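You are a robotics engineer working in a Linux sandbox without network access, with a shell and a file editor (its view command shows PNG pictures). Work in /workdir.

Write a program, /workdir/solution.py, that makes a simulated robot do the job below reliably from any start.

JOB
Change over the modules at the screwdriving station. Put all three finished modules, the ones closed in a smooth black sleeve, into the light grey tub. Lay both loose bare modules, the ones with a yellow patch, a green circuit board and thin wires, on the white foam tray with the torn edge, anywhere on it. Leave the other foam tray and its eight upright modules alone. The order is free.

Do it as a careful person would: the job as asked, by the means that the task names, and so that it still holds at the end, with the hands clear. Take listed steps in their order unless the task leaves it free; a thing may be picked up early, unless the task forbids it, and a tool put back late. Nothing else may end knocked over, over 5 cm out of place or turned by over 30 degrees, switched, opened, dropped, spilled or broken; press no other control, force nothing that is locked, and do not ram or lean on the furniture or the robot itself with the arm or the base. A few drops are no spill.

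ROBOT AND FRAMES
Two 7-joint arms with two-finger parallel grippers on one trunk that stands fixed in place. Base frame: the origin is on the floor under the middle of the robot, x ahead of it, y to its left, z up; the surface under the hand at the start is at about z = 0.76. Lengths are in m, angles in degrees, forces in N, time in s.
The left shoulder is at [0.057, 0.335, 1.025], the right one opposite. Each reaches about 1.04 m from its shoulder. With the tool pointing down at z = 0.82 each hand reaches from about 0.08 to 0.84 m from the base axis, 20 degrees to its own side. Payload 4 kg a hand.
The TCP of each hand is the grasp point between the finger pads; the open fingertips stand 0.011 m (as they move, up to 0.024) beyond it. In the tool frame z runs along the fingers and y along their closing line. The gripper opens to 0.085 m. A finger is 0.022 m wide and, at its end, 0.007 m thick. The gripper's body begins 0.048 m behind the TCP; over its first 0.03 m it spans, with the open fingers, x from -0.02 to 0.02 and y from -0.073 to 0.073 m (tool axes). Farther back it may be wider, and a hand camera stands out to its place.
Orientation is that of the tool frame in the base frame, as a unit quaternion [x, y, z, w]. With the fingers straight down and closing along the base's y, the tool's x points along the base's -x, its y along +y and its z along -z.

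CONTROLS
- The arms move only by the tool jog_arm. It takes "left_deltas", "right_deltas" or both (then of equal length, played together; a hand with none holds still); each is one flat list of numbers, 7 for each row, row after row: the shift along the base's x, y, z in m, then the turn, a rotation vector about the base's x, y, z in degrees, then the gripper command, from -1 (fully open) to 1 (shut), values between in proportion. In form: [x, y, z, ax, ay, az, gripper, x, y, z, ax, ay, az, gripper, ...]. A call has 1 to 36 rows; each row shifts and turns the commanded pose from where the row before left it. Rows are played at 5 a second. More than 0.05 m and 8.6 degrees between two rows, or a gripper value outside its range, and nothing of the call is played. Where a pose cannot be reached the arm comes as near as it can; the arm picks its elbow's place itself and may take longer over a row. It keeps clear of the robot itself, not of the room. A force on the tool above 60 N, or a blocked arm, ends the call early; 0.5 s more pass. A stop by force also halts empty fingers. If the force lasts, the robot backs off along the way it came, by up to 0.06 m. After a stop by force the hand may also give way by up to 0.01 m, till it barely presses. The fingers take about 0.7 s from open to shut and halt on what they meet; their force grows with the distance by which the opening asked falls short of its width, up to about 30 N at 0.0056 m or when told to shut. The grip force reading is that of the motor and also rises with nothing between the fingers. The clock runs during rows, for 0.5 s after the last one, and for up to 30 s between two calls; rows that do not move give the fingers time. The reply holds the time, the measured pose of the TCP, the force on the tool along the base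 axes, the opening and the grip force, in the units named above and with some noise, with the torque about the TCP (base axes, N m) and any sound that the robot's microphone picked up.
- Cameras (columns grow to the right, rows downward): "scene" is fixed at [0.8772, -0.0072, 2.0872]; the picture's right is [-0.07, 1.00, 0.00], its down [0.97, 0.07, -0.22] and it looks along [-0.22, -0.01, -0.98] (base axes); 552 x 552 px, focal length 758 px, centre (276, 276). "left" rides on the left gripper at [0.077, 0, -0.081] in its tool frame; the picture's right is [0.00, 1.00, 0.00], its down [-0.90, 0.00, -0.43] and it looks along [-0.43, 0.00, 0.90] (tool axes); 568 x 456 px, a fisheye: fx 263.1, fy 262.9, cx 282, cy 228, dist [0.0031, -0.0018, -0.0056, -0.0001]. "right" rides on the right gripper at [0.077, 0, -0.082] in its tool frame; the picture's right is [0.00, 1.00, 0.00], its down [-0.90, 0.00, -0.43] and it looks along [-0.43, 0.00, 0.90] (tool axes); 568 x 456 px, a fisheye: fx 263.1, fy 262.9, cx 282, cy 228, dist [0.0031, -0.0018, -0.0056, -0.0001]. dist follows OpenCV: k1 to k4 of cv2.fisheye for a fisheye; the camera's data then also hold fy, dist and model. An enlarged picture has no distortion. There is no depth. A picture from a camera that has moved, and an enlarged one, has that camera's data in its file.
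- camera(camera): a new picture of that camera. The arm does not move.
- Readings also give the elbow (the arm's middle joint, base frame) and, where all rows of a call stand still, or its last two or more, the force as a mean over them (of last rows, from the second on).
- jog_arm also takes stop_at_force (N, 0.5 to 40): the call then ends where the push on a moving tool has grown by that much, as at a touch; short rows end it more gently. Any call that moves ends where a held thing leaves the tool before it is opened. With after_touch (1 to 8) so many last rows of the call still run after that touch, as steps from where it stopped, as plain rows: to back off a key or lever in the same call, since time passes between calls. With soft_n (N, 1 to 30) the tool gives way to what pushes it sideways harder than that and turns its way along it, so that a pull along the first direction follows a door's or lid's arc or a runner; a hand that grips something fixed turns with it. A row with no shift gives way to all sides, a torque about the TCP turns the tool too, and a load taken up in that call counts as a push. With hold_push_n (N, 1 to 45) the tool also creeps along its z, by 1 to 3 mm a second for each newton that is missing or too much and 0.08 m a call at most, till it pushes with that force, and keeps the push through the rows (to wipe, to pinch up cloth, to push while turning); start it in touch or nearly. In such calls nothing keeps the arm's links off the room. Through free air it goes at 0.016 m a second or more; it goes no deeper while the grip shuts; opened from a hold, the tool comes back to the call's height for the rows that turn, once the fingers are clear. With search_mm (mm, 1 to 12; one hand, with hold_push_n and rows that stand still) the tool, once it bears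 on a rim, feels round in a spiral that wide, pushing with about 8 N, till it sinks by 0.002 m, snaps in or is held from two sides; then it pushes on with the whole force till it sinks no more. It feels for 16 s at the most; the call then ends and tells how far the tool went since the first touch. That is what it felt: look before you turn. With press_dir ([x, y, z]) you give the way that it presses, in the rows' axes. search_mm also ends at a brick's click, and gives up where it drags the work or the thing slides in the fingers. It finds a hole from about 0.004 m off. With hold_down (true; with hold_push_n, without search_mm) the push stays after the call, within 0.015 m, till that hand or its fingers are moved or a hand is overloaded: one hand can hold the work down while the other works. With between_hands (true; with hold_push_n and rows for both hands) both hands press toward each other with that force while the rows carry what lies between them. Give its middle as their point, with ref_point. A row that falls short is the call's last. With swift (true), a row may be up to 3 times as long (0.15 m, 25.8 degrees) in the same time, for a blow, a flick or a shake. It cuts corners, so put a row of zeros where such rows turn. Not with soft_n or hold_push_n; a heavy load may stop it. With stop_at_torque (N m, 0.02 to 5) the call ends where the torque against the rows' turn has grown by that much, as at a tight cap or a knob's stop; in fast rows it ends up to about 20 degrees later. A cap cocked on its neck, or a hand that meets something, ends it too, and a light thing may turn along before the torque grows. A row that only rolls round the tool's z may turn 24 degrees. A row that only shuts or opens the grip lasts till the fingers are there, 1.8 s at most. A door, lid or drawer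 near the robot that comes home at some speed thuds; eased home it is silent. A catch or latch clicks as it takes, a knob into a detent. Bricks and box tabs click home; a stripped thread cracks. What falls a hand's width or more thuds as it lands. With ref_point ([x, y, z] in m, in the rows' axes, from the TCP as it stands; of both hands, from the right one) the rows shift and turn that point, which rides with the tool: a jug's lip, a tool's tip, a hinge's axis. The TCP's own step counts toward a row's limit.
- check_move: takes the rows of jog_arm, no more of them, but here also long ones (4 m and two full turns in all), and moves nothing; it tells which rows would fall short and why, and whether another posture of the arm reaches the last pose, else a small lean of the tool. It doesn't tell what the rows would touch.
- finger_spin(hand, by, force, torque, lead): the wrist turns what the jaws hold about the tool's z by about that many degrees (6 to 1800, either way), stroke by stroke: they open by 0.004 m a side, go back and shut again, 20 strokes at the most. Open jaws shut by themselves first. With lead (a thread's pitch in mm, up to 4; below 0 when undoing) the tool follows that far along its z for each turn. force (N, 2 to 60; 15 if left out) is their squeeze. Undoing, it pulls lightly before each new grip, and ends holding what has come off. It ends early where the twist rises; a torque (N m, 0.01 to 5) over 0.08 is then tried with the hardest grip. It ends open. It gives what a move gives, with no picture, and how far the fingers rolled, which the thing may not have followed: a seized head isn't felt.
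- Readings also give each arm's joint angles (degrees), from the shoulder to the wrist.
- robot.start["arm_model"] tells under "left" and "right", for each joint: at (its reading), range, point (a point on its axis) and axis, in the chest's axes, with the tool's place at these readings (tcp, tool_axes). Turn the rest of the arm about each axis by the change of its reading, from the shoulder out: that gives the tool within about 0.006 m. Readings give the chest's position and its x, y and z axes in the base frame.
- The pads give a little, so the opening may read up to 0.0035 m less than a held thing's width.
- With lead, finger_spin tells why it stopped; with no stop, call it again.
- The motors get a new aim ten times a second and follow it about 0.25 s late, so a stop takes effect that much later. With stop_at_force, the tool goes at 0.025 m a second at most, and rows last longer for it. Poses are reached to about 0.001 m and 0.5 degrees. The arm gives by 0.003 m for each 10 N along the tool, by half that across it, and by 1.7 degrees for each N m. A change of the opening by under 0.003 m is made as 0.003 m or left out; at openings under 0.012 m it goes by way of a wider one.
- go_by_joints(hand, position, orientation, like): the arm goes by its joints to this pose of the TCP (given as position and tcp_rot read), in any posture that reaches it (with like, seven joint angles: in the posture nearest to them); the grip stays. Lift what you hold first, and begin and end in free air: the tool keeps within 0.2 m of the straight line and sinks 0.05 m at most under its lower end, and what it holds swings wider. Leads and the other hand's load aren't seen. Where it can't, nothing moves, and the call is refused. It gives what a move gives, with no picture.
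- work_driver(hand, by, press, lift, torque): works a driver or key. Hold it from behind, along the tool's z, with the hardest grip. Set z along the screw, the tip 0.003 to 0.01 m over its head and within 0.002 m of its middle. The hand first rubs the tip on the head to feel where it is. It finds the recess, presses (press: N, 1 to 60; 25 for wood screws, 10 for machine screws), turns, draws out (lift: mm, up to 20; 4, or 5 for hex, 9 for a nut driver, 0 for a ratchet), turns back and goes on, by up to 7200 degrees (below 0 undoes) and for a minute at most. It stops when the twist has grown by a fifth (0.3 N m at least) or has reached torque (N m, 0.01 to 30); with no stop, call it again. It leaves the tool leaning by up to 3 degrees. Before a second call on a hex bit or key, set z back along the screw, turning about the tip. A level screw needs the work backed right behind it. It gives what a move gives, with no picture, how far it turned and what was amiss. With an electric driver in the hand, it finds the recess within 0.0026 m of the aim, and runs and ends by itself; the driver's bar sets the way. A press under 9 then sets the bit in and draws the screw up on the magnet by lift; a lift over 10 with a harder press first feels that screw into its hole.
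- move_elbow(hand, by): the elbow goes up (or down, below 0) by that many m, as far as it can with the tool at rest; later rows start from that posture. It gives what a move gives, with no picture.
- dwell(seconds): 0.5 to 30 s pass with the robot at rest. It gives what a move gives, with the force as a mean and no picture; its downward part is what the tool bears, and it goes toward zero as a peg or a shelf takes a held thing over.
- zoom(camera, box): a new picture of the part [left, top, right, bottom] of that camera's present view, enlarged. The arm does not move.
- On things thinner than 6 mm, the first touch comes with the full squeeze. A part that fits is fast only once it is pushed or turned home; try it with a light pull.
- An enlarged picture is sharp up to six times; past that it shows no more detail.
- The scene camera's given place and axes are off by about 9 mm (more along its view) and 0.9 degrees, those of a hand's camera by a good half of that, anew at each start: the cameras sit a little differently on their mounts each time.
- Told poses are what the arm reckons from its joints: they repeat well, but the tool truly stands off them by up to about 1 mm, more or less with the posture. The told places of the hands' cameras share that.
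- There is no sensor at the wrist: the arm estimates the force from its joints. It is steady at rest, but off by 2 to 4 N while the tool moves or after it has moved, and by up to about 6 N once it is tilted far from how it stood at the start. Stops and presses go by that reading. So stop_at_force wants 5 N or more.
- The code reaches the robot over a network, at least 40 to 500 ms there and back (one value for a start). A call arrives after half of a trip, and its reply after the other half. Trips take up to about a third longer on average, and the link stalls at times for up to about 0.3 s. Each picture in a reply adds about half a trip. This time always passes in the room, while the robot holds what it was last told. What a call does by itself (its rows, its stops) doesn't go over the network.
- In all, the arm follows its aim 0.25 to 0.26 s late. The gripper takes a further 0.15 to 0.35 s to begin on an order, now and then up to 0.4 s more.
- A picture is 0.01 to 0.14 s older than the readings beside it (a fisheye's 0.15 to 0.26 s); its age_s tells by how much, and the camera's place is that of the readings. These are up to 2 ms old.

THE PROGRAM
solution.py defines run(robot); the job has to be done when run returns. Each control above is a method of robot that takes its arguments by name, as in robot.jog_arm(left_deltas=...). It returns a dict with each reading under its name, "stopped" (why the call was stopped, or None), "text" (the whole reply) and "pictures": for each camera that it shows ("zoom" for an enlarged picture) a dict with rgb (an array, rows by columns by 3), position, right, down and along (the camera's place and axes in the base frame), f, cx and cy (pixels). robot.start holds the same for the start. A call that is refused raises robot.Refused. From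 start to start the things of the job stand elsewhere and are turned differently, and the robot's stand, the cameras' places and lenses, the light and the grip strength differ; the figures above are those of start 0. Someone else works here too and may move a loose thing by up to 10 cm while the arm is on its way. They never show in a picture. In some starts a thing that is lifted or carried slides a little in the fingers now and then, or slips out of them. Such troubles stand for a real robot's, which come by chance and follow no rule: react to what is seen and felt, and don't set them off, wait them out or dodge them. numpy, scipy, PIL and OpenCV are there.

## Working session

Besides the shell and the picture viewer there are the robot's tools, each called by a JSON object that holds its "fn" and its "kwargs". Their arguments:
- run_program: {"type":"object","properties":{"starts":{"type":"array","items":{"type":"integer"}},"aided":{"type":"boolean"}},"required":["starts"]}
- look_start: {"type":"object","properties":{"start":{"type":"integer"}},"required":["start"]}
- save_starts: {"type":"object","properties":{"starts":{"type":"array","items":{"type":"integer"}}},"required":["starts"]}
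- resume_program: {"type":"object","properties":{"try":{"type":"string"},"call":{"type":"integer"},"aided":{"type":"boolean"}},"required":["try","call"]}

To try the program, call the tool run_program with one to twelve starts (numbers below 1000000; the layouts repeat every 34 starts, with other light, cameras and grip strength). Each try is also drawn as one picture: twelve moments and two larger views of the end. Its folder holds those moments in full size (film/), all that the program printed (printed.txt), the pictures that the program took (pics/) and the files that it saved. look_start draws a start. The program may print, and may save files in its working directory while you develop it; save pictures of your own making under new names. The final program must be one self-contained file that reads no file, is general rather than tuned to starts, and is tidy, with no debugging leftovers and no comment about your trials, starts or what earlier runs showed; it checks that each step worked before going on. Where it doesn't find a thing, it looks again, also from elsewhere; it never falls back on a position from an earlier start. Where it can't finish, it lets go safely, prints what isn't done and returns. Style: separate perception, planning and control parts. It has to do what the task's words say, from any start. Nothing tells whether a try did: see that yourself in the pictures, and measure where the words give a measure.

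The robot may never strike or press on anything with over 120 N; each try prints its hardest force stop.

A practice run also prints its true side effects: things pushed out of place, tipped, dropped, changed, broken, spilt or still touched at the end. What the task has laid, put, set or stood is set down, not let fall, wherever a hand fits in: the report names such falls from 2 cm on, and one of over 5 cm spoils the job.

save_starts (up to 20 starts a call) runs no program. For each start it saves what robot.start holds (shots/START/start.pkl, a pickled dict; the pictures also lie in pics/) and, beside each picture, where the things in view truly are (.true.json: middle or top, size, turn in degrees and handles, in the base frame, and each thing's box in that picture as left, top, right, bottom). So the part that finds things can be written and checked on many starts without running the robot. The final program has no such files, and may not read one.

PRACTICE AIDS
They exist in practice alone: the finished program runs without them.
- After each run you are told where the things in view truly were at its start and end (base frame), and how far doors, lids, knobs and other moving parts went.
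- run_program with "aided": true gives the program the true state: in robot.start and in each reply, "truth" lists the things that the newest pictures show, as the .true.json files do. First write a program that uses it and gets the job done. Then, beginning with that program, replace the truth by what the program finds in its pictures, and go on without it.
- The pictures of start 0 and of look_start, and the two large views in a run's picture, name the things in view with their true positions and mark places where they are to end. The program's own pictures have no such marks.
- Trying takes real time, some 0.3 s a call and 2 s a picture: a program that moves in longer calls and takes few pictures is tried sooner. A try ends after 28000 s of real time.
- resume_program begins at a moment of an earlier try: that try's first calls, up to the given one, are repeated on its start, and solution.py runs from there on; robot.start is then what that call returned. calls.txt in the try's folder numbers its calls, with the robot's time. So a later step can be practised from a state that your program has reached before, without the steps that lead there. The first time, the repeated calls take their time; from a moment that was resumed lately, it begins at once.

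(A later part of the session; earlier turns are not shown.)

{"fn": "run_program", "kwargs": {"starts": [0,1,2,3,10,11], "aided": true}}

```text
start 0: the program ran to its end; ended at 212 s after 112 calls; force stops 0; side effects: none; picture: runs/006_start0/film.png
truly, at the start (base frame, m): finished module middle [0.859, -0.157, 0.783], turned -87.0 degrees; pass tub middle [0.816, 0.102, 0.777], turned -87.0 degrees; finished module middle [0.921, -0.11, 0.783], turned -87.0 degrees; sleeved module middle [0.638, -0.035, 0.769], turned 132.0 degrees; electronics module middle [0.629, 0.18, 0.769], turned 104.0 degrees; torn foam tray top [0.871, -0.122, 0.774], turned -91.0 degrees; electronics module middle [0.549, 0.035, 0.769], turned -154.0 degrees; screwdriver direction switch middle [0.64, -0.394, 0.8], slid to -0.004 (shut -0.004, open 0.004); screwdriver trigger middle [0.688, -0.356, 0.803], turned to -0.0 degrees (shut 0.0, open 3.0); clear screw tube middle [0.749, -0.348, 0.823]; auto-feed screwdriver middle [0.726, -0.303, 0.782], turned -137.0 degrees; separator door middle [0.863, -0.323, 0.974], turned to 0.0 degrees (shut 0.0, open 110.0); feeder power switch middle [0.835, -0.463, 1.075], turned to 24.0 degrees (shut -24.0, open 24.0)
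truly, at the end (base frame, m): finished module middle [0.836, 0.072, 0.773], turned -87.0 degrees; pass tub middle [0.815, 0.098, 0.777], turned -87.0 degrees; finished module middle [0.798, 0.072, 0.773], turned -87.0 degrees; sleeved module middle [0.809, 0.127, 0.773], turned -172.0 degrees; electronics module middle [0.857, -0.098, 0.783], turned -1.0 degrees; torn foam tray top [0.872, -0.122, 0.774], turned -91.0 degrees; electronics module middle [0.87, -0.152, 0.783], turned 180.0 degrees; screwdriver direction switch middle [0.64, -0.394, 0.8], slid to -0.004 (shut -0.004, open 0.004); screwdriver trigger middle [0.688, -0.356, 0.803], turned to -0.0 degrees (shut 0.0, open 3.0); auto-feed screwdriver middle [0.726, -0.303, 0.782], turned -137.0 degrees; clear screw tube middle [0.749, -0.348, 0.823]
truly, parts that move: screwdriver direction switch slides from -4 (shut) to 4 (open) mm: -4 at the start, -4 to -4 on the way, -4 at the end; screwdriver trigger turns from 0 (shut) to 3 (open) degrees: -0 at the start, -0 to -0 on the way, -0 at the end; separator door turns from 0 (shut) to 110 (open) degrees: 0 at the start, 0 to 0 on the way, 0 at the end; feeder power switch turns from -24 (shut) to 24 (open) degrees: 24 at the start, 24 to 24 on the way, 24 at the end; manual feed button slides from 0 (shut) to 2 (open) mm: -0 at the start, -0 to -0 on the way, -0 at the end; change bit button slides from 0 (shut) to 2 (open) mm: -0 at the start, -0 to -0 on the way, -0 at the end
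.0,z0.760) tray(0.8695,-0.1230,-1.0,z0.760)
move sleeved(0.8588,-0.1532,-87.0,z0.774) right lean 36 heading 3 layout 4.6 t 65.3
grip 0.0388 0.039
   held z -0.0011 tilt 0
hold [ 0.001  -0.0012  0.    ] 0.0
spot layout sleeved(0.8365,0.0770,-87.0,z0.764) 3.3587
touch 0.0015 True
survey [(sleeved(0.8358,0.0758,-87.0,z0.764), 0), (sleeved(0.9208,-0.1062,-87.0,z0.774), 0), (sleeved(0.8118,0.1266,-171.0,z0.764), 0), (bare(0.6340,0.1601,104.0,z0.760), 0), (bare(0.5688,0.0446,-154.0,z0.760), 0)] tub(0.8150,0.0980,-87.0,z0.760) tray(0.8695,-0.1230,-1.0,z0.760)
move sleeved(0.9208,-0.1062,-87.0,z0.774) right lean 36 heading 3 layout 5.4 t 98.0
grip 0.0392 0.039
   held z 0.0005 tilt 0
hold [ 0.002  -0.0015  0.    ] -0.1
spot layout sleeved(0.7986,0.0756,-87.0,z0.764) 5.7588
touch -0.0005 True
survey [(sleeved(0.8358,0.0758,-87.0,z0.764), 0), (sleeved(0.7978,0.0758,-87.0,z0.764), 0), (sleeved(0.8128,0.1275,-172.0,z0.764), 0), (bare(0.6340,0.1601,104.0,z0.760), 0), (bare(0.5688,0.0446,-154.0,z0.760), 0)] tub(0.8150,0.0980,-87.0,z0.760) tray(0.8695,-0.1230,-1.0,z0.760)
move bare(0.5688,0.0446,-154.0,z0.760) right lean 33 heading 26 tray 0.3 t 131.4
grip 0.0353 0.0354
   held z -0.001 tilt 1
hold [-0.0003 -0.0013  0.    ] -0.9
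spot tray bare(0.8912,-0.1524,179.0,z0.774) 0.0302
touch 0.0004 True
survey [(sleeved(0.8358,0.0758,-87.0,z0.764), 0), (sleeved(0.7978,0.0758,-87.0,z0.764), 0), (sleeved(0.8128,0.1275,-172.0,z0.764), 0), (bare(0.6340,0.1601,104.0,z0.760), 0), (bare(0.8920,-0.1520,180.0,z0.774), 0)] tub(0.8150,0.0980,-87.0,z0.760) tray(0.8695,-0.1230,-1.0,z0.760)
move bare(0.6340,0.1601,104.0,z0.760) right lean 33 heading 104 tray 1.3 t 166.3
survey [(sleeved(0.8358,0.0758,-87.0,z0.764), 0), (sleeved(0.7978,0.0758,-87.0,z0.764), 0), (sleeved(0.8128,0.1275,-172.0,z0.764), 0), (bare(0.5416,0.1760,103.0,z0.760), 0), (bare(0.8920,-0.1520,180.0,z0.774), 0)] tub(0.8150,0.0980,-87.0,z0.760) tray(0.8695,-0.1230,-1.0,z0.760)
move bare(0.5416,0.1760,103.0,z0.760) right lean 24 heading 103 tray 0.8 t 179.0
grip 0.0353 0.0354
   held z -0.0001 tilt 0
hold [ 0.0021 -0.0015  0.    ] 0.9
spot tray bare(0.8357,-0.0984,-1.0,z0.774) 0.2712
touch -0.0002 False
survey [(sleeved(0.8358,0.0758,-87.0,z0.764), 0), (sleeved(0.7978,0.0758,-87.0,z0.764), 0), (sleeved(0.8128,0.1275,-172.0,z0.764), 0), (bare(0.8365,-0.0976,-1.0,z0.774), 0), (bare(0.8920,-0.1520,180.0,z0.774), 0)] tub(0.8150,0.0980,-87.0,z0.760) tray(0.8705,-0.1230,-1.0,z0.760)
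Done: three modules in the tub, two on the tray.

start 1: the program ran to its end; ended at 753 s after 374 calls; force stops 0; side effects: none; picture: runs/006_start1/film.png
truly, at the start (base frame, m): finished module middle [0.773, -0.255, 0.783], turned -95.0 degrees; pass tub middle [0.765, 0.008, 0.777], turned -95.0 degrees; finished module middle [0.841, -0.216, 0.783], turned -95.0 degrees; sleeved module middle [0.645, -0.098, 0.769], turned -48.0 degrees; electronics module middle [0.465, 0.044, 0.769], turned 102.0 degrees; torn foam tray top [0.79, -0.222, 0.774], turned -98.0 degrees; electronics module middle [0.539, -0.057, 0.769], turned -1.0 degrees; screwdriver direction switch middle [0.525, -0.461, 0.8], slid to -0.004 (shut -0.004, open 0.004); screwdriver trigger middle [0.577, -0.429, 0.803], turned to -0.0 degrees (shut 0.0, open 3.0); clear screw tube middle [0.638, -0.43, 0.823]; auto-feed screwdriver middle [0.622, -0.382, 0.782], turned -145.0 degrees; separator door middle [0.755, -0.421, 0.974], turned to 0.0 degrees (shut 0.0, open 110.0); vibration dial middle [0.741, -0.487, 1.068], turned to -0.0 degrees (shut -110.0, open 110.0); counter reset button middle [0.778, -0.548, 1.062], slid to -0.0 (shut 0.0, open 0.002); screwdriver hose bundle middle [0.644, -0.547, 0.767]; tape strip middle [0.703, -0.06, 0.76], turned -95.0 degrees
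truly, at the end (base frame, m): finished module middle [0.781, -0.023, 0.773], turned -94.0 degrees; pass tub middle [0.762, 0.007, 0.777], turned -93.0 degrees; finished module middle [0.567, -0.151, 0.769], turned -60.0 degrees; sleeved module middle [0.768, 0.037, 0.773], turned 2.0 degrees; electronics module middle [0.465, 0.044, 0.769], turned 102.0 degrees; torn foam tray top [0.79, -0.222, 0.774], turned -98.0 degrees; electronics module middle [0.539, -0.057, 0.769], turned -1.0 degrees; screwdriver direction switch middle [0.525, -0.461, 0.8], slid to -0.004 (shut -0.004, open 0.004); screwdriver trigger middle [0.577, -0.429, 0.803], turned to -0.0 degrees (shut 0.0, open 3.0); clear screw tube middle [0.638, -0.43, 0.823]; auto-feed screwdriver middle [0.622, -0.382, 0.782], turned -145.0 degrees; screwdriver hose bundle middle [0.644, -0.547, 0.767]; separator door middle [0.755, -0.421, 0.974], turned to 0.0 degrees (shut 0.0, open 110.0)
truly, parts that move: screwdriver direction switch slides from -4 (shut) to 4 (open) mm: -4 at the start, -4 to -4 on the way, -4 at the end; screwdriver trigger turns from 0 (shut) to 3 (open) degrees: -0 at the start, -0 to -0 on the way, -0 at the end; separator door turns from 0 (shut) to 110 (open) degrees: 0 at the start, 0 to 0 on the way, 0 at the end; vibration dial turns from -110 (shut) to 110 (open) degrees: -0 at the start, -0 to -0 on the way, -0 at the end; counter reset button slides from 0 (shut) to 2 (open) mm: -0 at the start, -0 to -0 on the way, -0 at the end; manual feed button slides from 0 (shut) to 2 (open) mm: -0 at the start, -0 to -0 on the way, -0 at the end; change bit button slides from 0 (shut) to 2 (open) mm: -0 at the start, -0 to -0 on the way, -0 at the end
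  ] 0.3
spot bench sleeved(0.5652,-0.1479,-60.0,z0.760) 0.3449
touch 0.0007 True
survey [(sleeved(0.7813,-0.0192,-94.0,z0.764), 0), (sleeved(0.5640,-0.1487,-59.0,z0.760), 0), (sleeved(0.7642,0.0369,2.0,z0.764), 0), (bare(0.4693,0.0239,102.0,z0.760), 0), (bare(0.5170,-0.0566,-1.0,z0.760), 0)] tub(0.7620,0.0070,-93.0,z0.760) tray(0.7884,-0.2228,-8.0,z0.760)
move sleeved(0.5640,-0.1487,-59.0,z0.760) right lean 30 heading 31 layout 1.9 t 589.5
grip 0.0388 0.039
   held z -0.0015 tilt 8
hold [ 0.0011 -0.0005  0.    ] 0.1
spot bench sleeved(0.5652,-0.1479,-60.0,z0.760) 0.3459
touch 0.0008 True
survey [(sleeved(0.7813,-0.0192,-94.0,z0.764), 0), (sleeved(0.5640,-0.1487,-59.0,z0.760), 0), (sleeved(0.7642,0.0369,2.0,z0.764), 0), (bare(0.4693,0.0239,102.0,z0.760), 0), (bare(0.5170,-0.0566,-1.0,z0.760), 0)] tub(0.7620,0.0070,-93.0,z0.760) tray(0.7884,-0.2228,-8.0,z0.760)
move sleeved(0.5640,-0.1487,-59.0,z0.760) right lean 30 heading 31 layout 1.9 t 628.0
grip 0.0392 0.039
   held z -0.0011 tilt 1
hold [ 0.002 -0.     0.   ] 0.0
spot bench sleeved(0.5652,-0.1479,-60.0,z0.760) 0.3465
touch 0.0011 True
survey [(sleeved(0.7813,-0.0192,-94.0,z0.764), 0), (sleeved(0.5651,-0.1487,-60.0,z0.760), 0), (sleeved(0.7642,0.0369,2.0,z0.764), 0), (bare(0.4693,0.0239,102.0,z0.760), 0), (bare(0.5170,-0.0566,-1.0,z0.760), 0)] tub(0.7620,0.0070,-93.0,z0.760) tray(0.7884,-0.2228,-8.0,z0.760)
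move sleeved(0.5651,-0.1487,-60.0,z0.760) right lean 30 heading 30 layout 1.9 t 667.3
grip 0.0392 0.039
   held z -0.0021 tilt 4
hold [ 0.0012 -0.0004  0.    ] 0.8
spot bench sleeved(0.5652,-0.1479,-60.0,z0.760) 0.3424
touch 0.0011 True
survey [(sleeved(0.7813,-0.0192,-94.0,z0.764), 0), (sleeved(0.5641,-0.1487,-60.0,z0.760), 0), (sleeved(0.7642,0.0369,2.0,z0.764), 0), (bare(0.4693,0.0239,102.0,z0.760), 0), (bare(0.5170,-0.0566,-1.0,z0.760), 0)] tub(0.7620,0.0070,-93.0,z0.760) tray(0.7884,-0.2228,-8.0,z0.760)
move sleeved(0.5641,-0.1487,-60.0,z0.760) right lean 30 heading 30 layout 1.9 t 711.0
grip 0.0392 0.039
   held z -0.0025 tilt 4
hold [ 0.0002 -0.0004  0.    ] 0.1
spot bench sleeved(0.5652,-0.1479,-60.0,z0.760) 0.3457
touch 0.0016 True
survey [(sleeved(0.7813,-0.0192,-94.0,z0.764), 0), (sleeved(0.5651,-0.1477,-60.0,z0.760), 0), (sleeved(0.7642,0.0369,2.0,z0.764), 0), (bare(0.4693,0.0239,102.0,z0.760), 0), (bare(0.5170,-0.0566,-1.0,z0.760), 0)] tub(0.7620,0.0070,-93.0,z0.760) tray(0.7884,-0.2228,-8.0,z0.760)
Not done: 1 sleeved module(s) not seen in the tub; 2 bare module(s) not seen on the tray

start 2: the program ran to its end; ended at 240 s after 110 calls; force stops 0; side effects: none; picture: runs/006_start2/film.png
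truly, at the start (base frame, m): finished module middle [0.775, -0.133, 0.783], turned -91.0 degrees; pass tub middle [0.75, 0.129, 0.777], turned -91.0 degrees; finished module middle [0.84, -0.09, 0.783], turned -91.0 degrees; sleeved module middle [0.491, -0.066, 0.769], turned 154.0 degrees; electronics module middle [0.491, 0.099, 0.769], turned 77.0 degrees; torn foam tray top [0.789, -0.099, 0.774], turned -95.0 degrees; electronics module middle [0.593, 0.048, 0.769], turned -176.0 degrees; screwdriver trigger middle [0.59, -0.319, 0.803], turned to -0.0 degrees (shut 0.0, open 3.0); screwdriver direction switch middle [0.54, -0.355, 0.8], slid to -0.004 (shut -0.004, open 0.004); clear screw tube middle [0.651, -0.316, 0.823]; separator door middle [0.767, -0.299, 0.974], turned to 0.0 degrees (shut 0.0, open 110.0); auto-feed screwdriver middle [0.632, -0.269, 0.782], turned -141.0 degrees; vibration dial middle [0.757, -0.367, 1.068], turned to -0.0 degrees (shut -110.0, open 110.0); counter reset button middle [0.798, -0.425, 1.062], slid to -0.0 (shut 0.0, open 0.002); tape strip middle [0.692, 0.057, 0.76], turned -92.0 degrees; screwdriver hose bundle middle [0.664, -0.432, 0.767]
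truly, at the end (base frame, m): finished module middle [0.769, 0.098, 0.773], turned -91.0 degrees; pass tub middle [0.749, 0.127, 0.777], turned -91.0 degrees; finished module middle [0.732, 0.1, 0.773], turned -92.0 degrees; sleeved module middle [0.746, 0.154, 0.773], turned 179.0 degrees; electronics module middle [0.763, -0.073, 0.783], turned -4.0 degrees; torn foam tray top [0.788, -0.099, 0.774], turned -95.0 degrees; electronics module middle [0.785, -0.128, 0.783], turned 176.0 degrees; screwdriver direction switch middle [0.54, -0.355, 0.8], slid to -0.004 (shut -0.004, open 0.004); screwdriver trigger middle [0.59, -0.319, 0.803], turned to -0.0 degrees (shut 0.0, open 3.0); clear screw tube middle [0.651, -0.316, 0.823]; auto-feed screwdriver middle [0.632, -0.269, 0.782], turned -141.0 degrees; screwdriver hose bundle middle [0.664, -0.432, 0.767]; separator door middle [0.767, -0.299, 0.974], turned to 0.0 degrees (shut 0.0, open 110.0); module holder middle [0.681, 0.63, 0.775], turned -88.0 degrees
truly, parts that move: screwdriver trigger turns from 0 (shut) to 3 (open) degrees: -0 at the start, -0 to -0 on the way, -0 at the end; screwdriver direction switch slides from -4 (shut) to 4 (open) mm: -4 at the start, -4 to -4 on the way, -4 at the end; separator door turns from 0 (shut) to 110 (open) degrees: 0 at the start, 0 to 0 on the way, 0 at the end; vibration dial turns from -110 (shut) to 110 (open) degrees: -0 at the start, -0 to -0 on the way, -0 at the end; counter reset button slides from 0 (shut) to 2 (open) mm: -0 at the start, -0 to -0 on the way, -0 at the end; manual feed button slides from 0 (shut) to 2 (open) mm: -0 at the start, -0 to -0 on the way, -0 at the end; change bit button slides from 0 (shut) to 2 (open) mm: -0 at the start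, -0 to -0 on the way, -0 at the end
0354
   held z 0.0007 tilt 0
hold [-0.      0.0002  0.    ] -0.2
spot layout sleeved(0.7504,0.1537,179.0,z0.764) 0.1705
touch 0.0002 True
survey [(sleeved(0.7751,-0.1292,-91.0,z0.774), 0), (sleeved(0.8401,-0.0862,-91.0,z0.774), 0), (sleeved(0.7508,0.1539,178.0,z0.764), 0), (bare(0.4864,0.0790,77.0,z0.760), 0), (bare(0.6149,0.0495,-176.0,z0.760), 0)] tub(0.7500,0.1290,-91.0,z0.760) tray(0.7874,-0.0999,-5.0,z0.760)
move sleeved(0.7751,-0.1292,-91.0,z0.774) right lean 33 heading -1 layout 5.0 t 90.4
grip 0.0392 0.039
   held z -0.0 tilt 1
hold [-0.     -0.0008  0.    ] 0.9
spot layout sleeved(0.7688,0.1034,-91.0,z0.764) 4.0478
touch 0.0002 True
survey [(sleeved(0.7691,0.1028,-92.0,z0.764), 0), (sleeved(0.8401,-0.0862,-91.0,z0.774), 0), (sleeved(0.7498,0.1540,-180.0,z0.764), 0), (bare(0.4864,0.0790,77.0,z0.760), 0), (bare(0.6149,0.0495,-176.0,z0.760), 0)] tub(0.7500,0.1280,-91.0,z0.760) tray(0.7874,-0.0999,-5.0,z0.760)
move sleeved(0.8401,-0.0862,-91.0,z0.774) right lean 30 heading -1 layout 3.6 t 127.4
grip 0.0396 0.039
   held z -0.0005 tilt 2
hold [ 0.0003 -0.0008  0.    ] 2.1
spot layout sleeved(0.7311,0.1046,-91.0,z0.764) 3.168
touch 0.0009 True
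survey [(sleeved(0.7691,0.1018,-91.0,z0.764), 0), (sleeved(0.7321,0.1038,-92.0,z0.764), 0), (sleeved(0.7498,0.1539,179.0,z0.764), 0), (bare(0.4864,0.0790,77.0,z0.760), 0), (bare(0.6149,0.0495,-176.0,z0.760), 0)] tub(0.7490,0.1270,-91.0,z0.760) tray(0.7874,-0.0999,-5.0,z0.760)
move bare(0.6149,0.0495,-176.0,z0.760) right lean 24 heading 4 tray 0.2 t 166.7
grip 0.0353 0.0354
   held z 0.001 tilt 0
hold [-0.0013 -0.0008  0.    ] -1.1
spot tray bare(0.8071,-0.1307,175.0,z0.774) 0.0649
touch -0.0011 False
survey [(sleeved(0.7691,0.1018,-91.0,z0.764), 0), (sleeved(0.7321,0.1038,-92.0,z0.764), 0), (sleeved(0.7498,0.1539,179.0,z0.764), 0), (bare(0.4864,0.0790,77.0,z0.760), 0), (bare(0.8069,-0.1295,176.0,z0.774), 0)] tub(0.7490,0.1270,-91.0,z0.760) tray(0.7864,-0.0999,-5.0,z0.760)
move bare(0.4864,0.0790,77.0,z0.760) right lean 24 heading 77 tray 0.6 t 203.2
grip 0.0347 0.0354
   held z -0.0001 tilt 0
hold [ 0.0006 -0.0006  0.    ] -0.6
spot tray bare(0.7424,-0.0719,-5.0,z0.774) 0.3561
touch -0.0 True
survey [(sleeved(0.7691,0.1018,-91.0,z0.764), 0), (sleeved(0.7321,0.1038,-92.0,z0.764), 0), (sleeved(0.7498,0.1539,179.0,z0.764), 0), (bare(0.7425,-0.0716,-4.0,z0.774), 0), (bare(0.8069,-0.1295,176.0,z0.774), 0)] tub(0.7490,0.1270,-91.0,z0.760) tray(0.7864,-0.0999,-5.0,z0.760)
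Done: three modules in the tub, two on the tray.

start 3: the program ran to its end; ended at 226 s after 109 calls; force stops 0; side effects: none; picture: runs/006_start3/film.png
truly, at the start (base frame, m): finished module middle [0.844, -0.214, 0.783], turned -91.0 degrees; pass tub middle [0.819, 0.048, 0.777], turned -91.0 degrees; finished module middle [0.909, -0.171, 0.783], turned -91.0 degrees; sleeved module middle [0.644, -0.136, 0.769], turned -57.0 degrees; electronics module middle [0.646, 0.071, 0.769], turned -157.0 degrees; torn foam tray top [0.859, -0.18, 0.774], turned -95.0 degrees; electronics module middle [0.612, -0.04, 0.769], turned -96.0 degrees; screwdriver direction switch middle [0.609, -0.435, 0.8], slid to -0.004 (shut -0.004, open 0.004); screwdriver trigger middle [0.659, -0.4, 0.803], turned to -0.0 degrees (shut 0.0, open 3.0); auto-feed screwdriver middle [0.701, -0.35, 0.782], turned -141.0 degrees; clear screw tube middle [0.72, -0.397, 0.823]; separator door middle [0.836, -0.38, 0.974], turned to 0.0 degrees (shut 0.0, open 110.0); vibration dial middle [0.826, -0.447, 1.068], turned to -0.0 degrees (shut -110.0, open 110.0); screwdriver hose bundle middle [0.733, -0.513, 0.767]
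truly, at the end (base frame, m): finished module middle [0.839, 0.018, 0.773], turned -91.0 degrees; pass tub middle [0.818, 0.046, 0.777], turned -92.0 degrees; finished module middle [0.801, 0.021, 0.773], turned -90.0 degrees; sleeved module middle [0.822, 0.075, 0.773], turned 3.0 degrees; electronics module middle [0.856, -0.21, 0.783], turned 175.0 degrees; torn foam tray top [0.859, -0.18, 0.774], turned -95.0 degrees; electronics module middle [0.859, -0.158, 0.783], turned 175.0 degrees; screwdriver direction switch middle [0.609, -0.435, 0.8], slid to -0.004 (shut -0.004, open 0.004); screwdriver trigger middle [0.659, -0.4, 0.803], turned to -0.0 degrees (shut 0.0, open 3.0); auto-feed screwdriver middle [0.701, -0.35, 0.782], turned -141.0 degrees; clear screw tube middle [0.72, -0.397, 0.823]; screwdriver hose bundle middle [0.733, -0.513, 0.767]
truly, parts that move: screwdriver direction switch slides from -4 (shut) to 4 (open) mm: -4 at the start, -4 to -4 on the way, -4 at the end; screwdriver trigger turns from 0 (shut) to 3 (open) degrees: -0 at the start, -0 to -0 on the way, -0 at the end; separator door turns from 0 (shut) to 110 (open) degrees: 0 at the start, 0 to 0 on the way, 0 at the end; vibration dial turns from -110 (shut) to 110 (open) degrees: -0 at the start, -0 to -0 on the way, -0 at the end; manual feed button slides from 0 (shut) to 2 (open) mm: -0 at the start, -0 to -0 on the way, -0 at the end; change bit button slides from 0 (shut) to 2 (open) mm: -0 at the start, -0 to -0 on the way, -0 at the end
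52 0.0354
   held z 0.0 tilt 1
hold [0.0004 0.0003 0.    ] 0.1
spot layout sleeved(0.8194,0.0727,-1.0,z0.764) 0.1917
touch 0.0001 True
survey [(sleeved(0.8441,-0.2102,-91.0,z0.774), 0), (sleeved(0.9091,-0.1672,-91.0,z0.774), 0), (sleeved(0.8192,0.0741,-1.0,z0.764), 0), (bare(0.6649,0.0790,-157.0,z0.760), 0), (bare(0.6143,-0.0181,-96.0,z0.760), 0)] tub(0.8190,0.0490,-92.0,z0.760) tray(0.8574,-0.1809,-5.0,z0.760)
move sleeved(0.8441,-0.2102,-91.0,z0.774) right lean 36 heading -1 layout 3.9 t 74.6
grip 0.0393 0.039
   held z -0.0005 tilt 0
hold [-0.0003 -0.0009  0.    ] -0.8
spot layout sleeved(0.8393,0.0230,-92.0,z0.764) 2.7096
touch 0.0004 True
survey [(sleeved(0.8391,0.0218,-91.0,z0.764), 0), (sleeved(0.9091,-0.1672,-91.0,z0.774), 0), (sleeved(0.8182,0.0747,4.0,z0.764), 0), (bare(0.6649,0.0790,-157.0,z0.760), 0), (bare(0.6143,-0.0181,-96.0,z0.760), 0)] tub(0.8180,0.0460,-91.0,z0.760) tray(0.8574,-0.1809,-5.0,z0.760)
move sleeved(0.9091,-0.1672,-91.0,z0.774) right lean 33 heading -1 layout 2.4 t 112.6
grip 0.0393 0.039
   held z -0.0001 tilt 0
hold [ 0.0018 -0.0001  0.    ] -1.0
spot layout sleeved(0.8011,0.0248,-91.0,z0.764) 1.6732
touch 0.0001 True
survey [(sleeved(0.8391,0.0218,-91.0,z0.764), 0), (sleeved(0.8010,0.0248,-90.0,z0.764), 0), (sleeved(0.8182,0.0748,3.0,z0.764), 0), (bare(0.6649,0.0790,-157.0,z0.760), 0), (bare(0.6143,-0.0181,-96.0,z0.760), 0)] tub(0.8180,0.0460,-92.0,z0.760) tray(0.8574,-0.1809,-5.0,z0.760)
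move bare(0.6649,0.0790,-157.0,z0.760) right lean 27 heading 23 tray 0.1 t 151.3
grip 0.0352 0.0354
   held z 0.0003 tilt 0
hold [0.     0.0005 0.    ] -0.3
spot tray bare(0.8771,-0.2117,175.0,z0.774) 0.0351
touch 0.0001 True
survey [(sleeved(0.8391,0.0218,-91.0,z0.764), 0), (sleeved(0.8010,0.0248,-90.0,z0.764), 0), (sleeved(0.8182,0.0748,3.0,z0.764), 0), (bare(0.8764,-0.2118,175.0,z0.774), 0), (bare(0.6143,-0.0181,-96.0,z0.760), 0)] tub(0.8180,0.0460,-92.0,z0.760) tray(0.8574,-0.1809,-5.0,z0.760)
move bare(0.6143,-0.0181,-96.0,z0.760) right lean 30 heading 84 tray 1.3 t 187.6
grip 0.0352 0.0354
   held z 0.0004 tilt 0
hold [0.0005 0.0005 0.    ] 0.1
spot tray bare(0.8817,-0.1589,175.0,z0.774) 0.7201
touch -0.0001 True
survey [(sleeved(0.8391,0.0218,-91.0,z0.764), 0), (sleeved(0.8010,0.0248,-90.0,z0.764), 0), (sleeved(0.8182,0.0748,3.0,z0.764), 0), (bare(0.8764,-0.2118,175.0,z0.774), 0), (bare(0.8809,-0.1599,175.0,z0.774), 0)] tub(0.8180,0.0460,-92.0,z0.760) tray(0.8574,-0.1809,-5.0,z0.760)
Done: three modules in the tub, two on the tray.

start 10: the program ran to its end; ended at 244 s after 118 calls; force stops 0; side effects: none; picture: runs/006_start10/film.png
truly, at the start (base frame, m): finished module middle [0.85, -0.174, 0.783], turned -93.0 degrees; pass tub middle [0.834, 0.088, 0.777], turned -93.0 degrees; finished module middle [0.917, -0.134, 0.783], turned -93.0 degrees; sleeved module middle [0.712, -0.073, 0.769], turned -17.0 degrees; electronics module middle [0.567, 0.114, 0.769], turned -37.0 degrees; torn foam tray top [0.866, -0.141, 0.774], turned -97.0 degrees; electronics module middle [0.579, -0.038, 0.769], turned -50.0 degrees; screwdriver direction switch middle [0.608, -0.388, 0.8], slid to -0.004 (shut -0.004, open 0.004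); screwdriver trigger middle [0.659, -0.355, 0.803], turned to -0.0 degrees (shut 0.0, open 3.0); auto-feed screwdriver middle [0.703, -0.306, 0.782], turned -143.0 degrees; clear screw tube middle [0.72, -0.353, 0.823]; tape strip middle [0.774, 0.018, 0.76], turned -94.0 degrees
truly, at the end (base frame, m): finished module middle [0.851, 0.055, 0.773], turned -93.0 degrees; pass tub middle [0.833, 0.084, 0.777], turned -94.0 degrees; finished module middle [0.814, 0.059, 0.773], turned -90.0 degrees; sleeved module middle [0.839, 0.112, 0.773], turned -6.0 degrees; electronics module middle [0.834, -0.167, 0.783], turned -6.0 degrees; torn foam tray top [0.866, -0.141, 0.774], turned -97.0 degrees; electronics module middle [0.867, -0.118, 0.783], turned -7.0 degrees; screwdriver direction switch middle [0.608, -0.388, 0.8], slid to -0.004 (shut -0.004, open 0.004); screwdriver trigger middle [0.659, -0.355, 0.803], turned to -0.0 degrees (shut 0.0, open 3.0); auto-feed screwdriver middle [0.703, -0.306, 0.782], turned -143.0 degrees; clear screw tube middle [0.72, -0.353, 0.823]; screwdriver hose bundle middle [0.73, -0.47, 0.767]
truly, parts that move: screwdriver direction switch slides from -4 (shut) to 4 (open) mm: -4 at the start, -4 to -4 on the way, -4 at the end; screwdriver trigger turns from 0 (shut) to 3 (open) degrees: -0 at the start, -0 to -0 on the way, -0 at the end; feeder power switch turns from -24 (shut) to 24 (open) degrees: 24 at the start, 24 to 24 on the way, 24 at the end; separator door turns from 0 (shut) to 110 (open) degrees: 0 at the start, 0 to 0 on the way, 0 at the end; manual feed button slides from 0 (shut) to 2 (open) mm: -0 at the start, -0 to -0 on the way, -0 at the end; change bit button slides from 0 (shut) to 2 (open)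 mm: -0 at the start, -0 to -0 on the way, -0 at the end
0.1702,-93.0,z0.774) right lean 39 heading -3 layout 9.0 t 70.3
grip 0.0387 0.039
   held z -0.0009 tilt 1
hold [ 0.     -0.0001  0.    ] 0.1
spot layout sleeved(0.8518,0.0610,-93.0,z0.764) 7.5935
touch 0.0007 False
survey [(sleeved(0.8522,0.0598,-93.0,z0.764), 0), (sleeved(0.9172,-0.1302,-93.0,z0.774), 0), (sleeved(0.8352,0.1111,-2.0,z0.764), 0), (bare(0.5506,0.1263,-37.0,z0.760), 0), (bare(0.5649,-0.0211,-50.0,z0.760), 0)] tub(0.8340,0.0850,-94.0,z0.760) tray(0.8644,-0.1418,-7.0,z0.760)
move sleeved(0.9172,-0.1302,-93.0,z0.774) right lean 33 heading -3 layout 4.6 t 106.7
grip 0.0387 0.039
   held z 0.0003 tilt 0
hold [0.0009 0.     0.    ] -0.1
spot layout sleeved(0.8140,0.0641,-91.0,z0.764) 3.4334
touch 0.0003 True
survey [(sleeved(0.8512,0.0588,-93.0,z0.764), 0), (sleeved(0.8140,0.0628,-90.0,z0.764), 0), (sleeved(0.8352,0.1124,-6.0,z0.764), 0), (bare(0.5506,0.1263,-37.0,z0.760), 0), (bare(0.5649,-0.0211,-50.0,z0.760), 0)] tub(0.8330,0.0840,-94.0,z0.760) tray(0.8644,-0.1418,-7.0,z0.760)
move bare(0.5649,-0.0211,-50.0,z0.760) left lean 45 heading -50 tray 0.8 t 143.0
grip 0.0348 0.0354
   held z -0.004 tilt 2
hold [-0.0011 -0.0001  0.    ] -0.1
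spot tray bare(0.8452,-0.1153,-7.0,z0.774) 0.1924
touch 0.002 True
survey [(sleeved(0.8512,0.0588,-93.0,z0.764), 0), (sleeved(0.8140,0.0628,-90.0,z0.764), 0), (sleeved(0.8352,0.1124,-6.0,z0.764), 0), (bare(0.5506,0.1263,-37.0,z0.760), 0), (bare(0.8452,-0.1153,-7.0,z0.774), 0)] tub(0.8330,0.0840,-94.0,z0.760) tray(0.8644,-0.1418,-7.0,z0.760)
move bare(0.5506,0.1263,-37.0,z0.760) right lean 24 heading -37 tray 1.3 t 181.4
grip 0.0351 0.0354
The bare module slipped out of the right hand; looking for it.
survey [(sleeved(0.8512,0.0588,-93.0,z0.764), 0), (sleeved(0.8140,0.0628,-90.0,z0.764), 0), (sleeved(0.8352,0.1124,-6.0,z0.764), 0), (bare(0.6189,0.0476,-28.0,z0.760), 0), (bare(0.8452,-0.1153,-7.0,z0.774), 0)] tub(0.8330,0.0840,-94.0,z0.760) tray(0.8644,-0.1418,-7.0,z0.760)
move bare(0.6189,0.0476,-28.0,z0.760) right lean 24 heading -28 tray 1.0 t 207.5
grip 0.0348 0.0354
   held z -0.0025 tilt 1
hold [-0.0001  0.0002  0.    ] 0.0
spot tray bare(0.8149,-0.1650,-7.0,z0.774) 0.3086
touch 0.0011 True
survey [(sleeved(0.8512,0.0588,-93.0,z0.764), 0), (sleeved(0.8140,0.0628,-90.0,z0.764), 0), (sleeved(0.8352,0.1124,-6.0,z0.764), 0), (bare(0.8136,-0.1649,-6.0,z0.774), 0), (bare(0.8452,-0.1153,-7.0,z0.774), 0)] tub(0.8330,0.0840,-94.0,z0.760) tray(0.8644,-0.1418,-7.0,z0.760)
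Done: three modules in the tub, two on the tray.

start 11: the program ran to its end; ended at 231 s after 114 calls; force stops 0; side effects: none; picture: runs/006_start11/film.png
truly, at the start (base frame, m): finished module middle [0.823, -0.301, 0.783], turned -97.0 degrees; pass tub middle [0.824, -0.038, 0.777], turned -97.0 degrees; finished module middle [0.893, -0.265, 0.783], turned -97.0 degrees; sleeved module middle [0.556, -0.176, 0.769], turned -92.0 degrees; electronics module middle [0.729, 0.081, 0.769], turned -90.0 degrees; torn foam tray top [0.841, -0.269, 0.774], turned -100.0 degrees; electronics module middle [0.748, -0.137, 0.769], turned 10.0 degrees; screwdriver direction switch middle [0.568, -0.498, 0.8], slid to -0.004 (shut -0.004, open 0.004); screwdriver trigger middle [0.621, -0.468, 0.803], turned to -0.0 degrees (shut 0.0, open 3.0); clear screw tube middle [0.682, -0.471, 0.823]; auto-feed screwdriver middle [0.668, -0.422, 0.782], turned -147.0 degrees; separator door middle [0.799, -0.466, 0.974], turned to 0.0 degrees (shut 0.0, open 110.0); vibration dial middle [0.783, -0.532, 1.068], turned to -0.0 degrees (shut -110.0, open 110.0)
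truly, at the end (base frame, m): finished module middle [0.838, -0.07, 0.773], turned -98.0 degrees; pass tub middle [0.823, -0.039, 0.777], turned -97.0 degrees; finished module middle [0.802, -0.062, 0.773], turned -97.0 degrees; sleeved module middle [0.829, -0.012, 0.773], turned -7.0 degrees; electronics module middle [0.845, -0.246, 0.783], turned 170.0 degrees; torn foam tray top [0.841, -0.269, 0.774], turned -100.0 degrees; electronics module middle [0.834, -0.299, 0.783], turned -10.0 degrees; screwdriver direction switch middle [0.568, -0.498, 0.8], slid to -0.004 (shut -0.004, open 0.004); screwdriver trigger middle [0.621, -0.468, 0.803], turned to -0.0 degrees (shut 0.0, open 3.0); auto-feed screwdriver middle [0.668, -0.422, 0.782], turned -147.0 degrees; clear screw tube middle [0.682, -0.471, 0.823]; screwdriver hose bundle middle [0.684, -0.588, 0.767]; separator door middle [0.799, -0.466, 0.974], turned to 0.0 degrees (shut 0.0, open 110.0)
truly, parts that move: screwdriver direction switch slides from -4 (shut) to 4 (open) mm: -4 at the start, -4 to -4 on the way, -4 at the end; screwdriver trigger turns from 0 (shut) to 3 (open) degrees: -0 at the start, -0 to -0 on the way, -0 at the end; separator door turns from 0 (shut) to 110 (open) degrees: 0 at the start, 0 to 0 on the way, 0 at the end; vibration dial turns from -110 (shut) to 110 (open) degrees: -0 at the start, -0 to -0 on the way, -0 at the end; manual feed button slides from 0 (shut) to 2 (open) mm: -0 at the start, -0 to -0 on the way, -0 at the end; change bit button slides from 0 (shut) to 2 (open) mm: -0 at the start, -0 to -0 on the way, -0 at the end
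 tilt 0
hold [-0.0001  0.0006  0.    ] -0.2
spot layout sleeved(0.8261,-0.0126,-7.0,z0.764) 0.4918
touch 0.0002 True
survey [(sleeved(0.8235,-0.2972,-97.0,z0.774), 0), (sleeved(0.8935,-0.2612,-97.0,z0.774), 0), (sleeved(0.8252,-0.0115,-7.0,z0.764), 0), (bare(0.7290,0.1015,-90.0,z0.760), 0), (bare(0.7263,-0.1408,10.0,z0.760), 0)] tub(0.8240,-0.0370,-98.0,z0.760) tray(0.8393,-0.2697,-10.0,z0.760)
move sleeved(0.8235,-0.2972,-97.0,z0.774) right lean 30 heading -7 layout 3.0 t 89.6
grip 0.0393 0.039
   held z -0.0001 tilt 1
hold [0.0011 0.0001 0.    ] 0.2
spot layout sleeved(0.8396,-0.0639,-98.0,z0.764) 2.2078
touch 0.0007 True
survey [(sleeved(0.8385,-0.0662,-98.0,z0.764), 0), (sleeved(0.8935,-0.2612,-97.0,z0.774), 0), (sleeved(0.8252,-0.0126,-6.0,z0.764), 0), (bare(0.7290,0.1015,-90.0,z0.760), 0), (bare(0.7263,-0.1408,10.0,z0.760), 0)] tub(0.8230,-0.0390,-97.0,z0.760) tray(0.8393,-0.2697,-10.0,z0.760)
move sleeved(0.8935,-0.2612,-97.0,z0.774) right lean 30 heading -7 layout 4.3 t 126.8
grip 0.0388 0.039
   held z -0.0011 tilt 0
hold [-0.0002 -0.0008  0.    ] 0.1
spot layout sleeved(0.8018,-0.0596,-97.0,z0.764) 3.281
touch 0.0014 True
survey [(sleeved(0.8385,-0.0662,-98.0,z0.764), 0), (sleeved(0.8025,-0.0582,-97.0,z0.764), 0), (sleeved(0.8252,-0.0115,-7.0,z0.764), 0), (bare(0.7290,0.1015,-90.0,z0.760), 0), (bare(0.7263,-0.1408,10.0,z0.760), 0)] tub(0.8230,-0.0390,-97.0,z0.760) tray(0.8393,-0.2697,-10.0,z0.760)
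move bare(0.7263,-0.1408,10.0,z0.760) right lean 24 heading 10 tray 0.0 t 161.7
grip 0.0348 0.0354
   held z -0.0007 tilt 1
hold [0.0005 0.0003 0.    ] -0.3
spot tray bare(0.8124,-0.2944,-10.0,z0.774) 0.0287
touch 0.0002 True
survey [(sleeved(0.8385,-0.0662,-98.0,z0.764), 0), (sleeved(0.8025,-0.0582,-97.0,z0.764), 0), (sleeved(0.8252,-0.0115,-7.0,z0.764), 0), (bare(0.7290,0.1015,-90.0,z0.760), 0), (bare(0.8123,-0.2952,-10.0,z0.774), 0)] tub(0.8230,-0.0390,-97.0,z0.760) tray(0.8393,-0.2697,-10.0,z0.760)
move bare(0.7290,0.1015,-90.0,z0.760) right lean 45 heading 90 tray 1.6 t 193.7
grip 0.0343 0.0354
   held z 0.0005 tilt 0
hold [ 0.0011 -0.0006  0.    ] -0.0
spot tray bare(0.8654,-0.2500,170.0,z0.774) 0.2015
touch -0.0009 True
survey [(sleeved(0.8385,-0.0662,-98.0,z0.764), 0), (sleeved(0.8025,-0.0582,-97.0,z0.764), 0), (sleeved(0.8252,-0.0115,-7.0,z0.764), 0), (bare(0.8652,-0.2496,170.0,z0.774), 0), (bare(0.8123,-0.2952,-10.0,z0.774), 0)] tub(0.8230,-0.0390,-97.0,z0.760) tray(0.8393,-0.2697,-10.0,z0.760)
Done: three modules in the tub, two on the tray.
```

```bash
cd /workdir; ls; ls dev runs; wc -l dev/*.py; cat dev/p1_head.py
```

```text
dev
pics
runs
shots
solution.py
start0
dev:
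lib0.py
meas.py
mont.py
p1_head.py
p3_plan.py
p4_control.py
p5_job.py
stub.py
tplan.py

runs:
002_start0
003_start0
004_start0
005_start0
006_start0
006_start1
006_start10
006_start11
006_start2
006_start3
   51 dev/lib0.py
   24 dev/meas.py
    7 dev/mont.py
  126 dev/p1_head.py
  289 dev/p3_plan.py
  124 dev/p4_control.py
  140 dev/p5_job.py
   46 dev/stub.py
   12 dev/tplan.py
  819 total
"""Module change-over at the screwdriving station.

The three sleeved modules go into the light grey tub, the two bare modules onto the torn foam tray.
Tub and tray lie beyond straight-down reach, so the hand leans outward with its camera on top and
keeps one lean from pick to set-down. Lengths are in m, angles in degrees, places in the base frame.
"""
from dataclasses import dataclass, field, replace
from itertools import product

import cv2
import numpy as np
from scipy.spatial.transform import Rotation

HANDS = ("left", "right")
WANTED = {"sleeved": 3, "bare": 2}
BENCH_Z = 0.76

# A module's own x runs from its grey cap to its pin or wires; its origin is where it is gripped.
MODULE_WIDTH, MODULE_HEIGHT = 0.0354, 0.0176
SLEEVED_LENGTH, PIN_END, PIN_SIDE = 0.039, 0.027, 0.0085
BARE_SPAN = (-0.0105, 0.055)
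# The tub's own x runs along its length. Outlines are half length, half width and corner radius.
TUB_OUTSIDE, TUB_INSIDE = (0.0637, 0.0473, 0.023), (0.058, 0.0418, 0.016)
TUB_FLOOR, TUB_HEIGHT = 0.004, 0.035
# The tray's own x and y point to its two straight edges.
TRAY_OUTLINE, TRAY_HEIGHT = (0.068, 0.068, 0.002), 0.014

MAX_OPENING = 0.085


def wrap(angle, period=360.0):
    return (angle + period / 2) % period - period / 2


def turn(points, angle):
    """Points (..., 2) turned about the vertical."""
    c, s = np.cos(np.radians(angle)), np.sin(np.radians(angle))
    return np.asarray(points, float) @ np.array([[c, s], [-s, c]])


def outline_distance(points, outline):
    """Signed distance of points (..., 2) from a rounded rectangle about the origin."""
    half_x, half_y, radius = outline
    dx, dy = np.abs(points[..., 0]) - half_x + radius, np.abs(points[..., 1]) - half_y + radius
    return np.hypot(np.maximum(dx, 0), np.maximum(dy, 0)) + np.minimum(np.maximum(dx, dy), 0) - radius


def fingertip(opening):
    """How far the fingertips stand beyond the TCP; they swing on a parallel linkage."""
    return np.sqrt(0.0572 ** 2 - (opening / 2 - 0.0052) ** 2) - 0.0332


def gripper_boxes(opening):
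    """The hand as boxes in the tool frame, each given by its x, y and z range."""
    tip, face = fingertip(opening), opening / 2
    boxes = [((-0.038, 0.038), (-0.043, 0.043), (-0.36, -0.085)),
             ((-0.02, 0.02), (-0.04, 0.04), (-0.085, -0.048)),
             ((-0.055, -0.03), (-0.018, 0.018), (-0.12, -0.078))]
    finger = [(0.011, 0.0, 0.0075, 0.0, 0.0375), (0.007, 0.0075, 0.012, 0.007, 0.043),
              (0.0195, 0.002, 0.013, 0.04, 0.06), (0.0135, 0.0, 0.026, 0.043, 0.062),
              (0.02, -0.005, 0.036, 0.062, 0.11)]
    for side, (half, inner, outer, near, far) in product((-1, 1), finger):
        boxes.append(((-half, half), (side * (face + inner), side * (face + outer)), (tip - far, tip - near)))
    return boxes


@dataclass(eq=False)
class Thing:
    """A thing lying level: the place and turn of its own frame and the height of its underside."""
    kind: str
    xy: np.ndarray
    yaw: float
    z: float = BENCH_Z

    def to_base(self, points):
        return self.xy + turn(points, self.yaw)

    def to_own(self, points):
        return turn(np.asarray(points) - self.xy, -self.yaw)


@dataclass(eq=False)
class HandPose:
    """A TCP pose with a level closing line: the fingers lean by `lean` towards `heading`."""
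    xyz: np.ndarray
    heading: float
    lean: float

    @property
    def rotation(self):
        return Rotation.from_euler("ZYX", [self.heading, -self.lean, 180], degrees=True)

    def shifted(self, ahead=0.0, up=0.0):
        return replace(self, xyz=self.xyz + [*turn((ahead, 0), self.heading), up])


@dataclass
class World:
    """What is known of the station. `clutter` tells the distance from all other things on the bench."""
    tub: Thing = None
    tray: Thing = None
    modules: list = field(default_factory=list)
    clutter: object = None

    def of_kind(self, kind):
        return [module for module in self.modules if module.kind == kind]

    def without(self, module):
        return replace(self, modules=[other for other in self.modules if other is not module])

    def in_tub(self, xy):
        return self.tub is not None and outline_distance(self.tub.to_own(xy), TUB_INSIDE) < -0.005

    def on_tray(self, xy, margin=0.0):
        return self.tray is not None and outline_distance(self.tray.to_own(xy), TRAY_OUTLINE) < -margin

    def support(self, xy):
        """Height of the surface on which a module at xy lies."""
        if self.in_tub(xy):
            return BENCH_Z + TUB_FLOOR
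        return BENCH_Z + TRAY_HEIGHT if self.on_tray(xy) else BENCH_Z

    def is_home(self, module):
        if module.kind == "sleeved":
            return self.in_tub(module.xy)
        return self.on_tray(module.xy, 0.012) and self.on_tray(module.to_base((0.022, 0)), 0.02)
```

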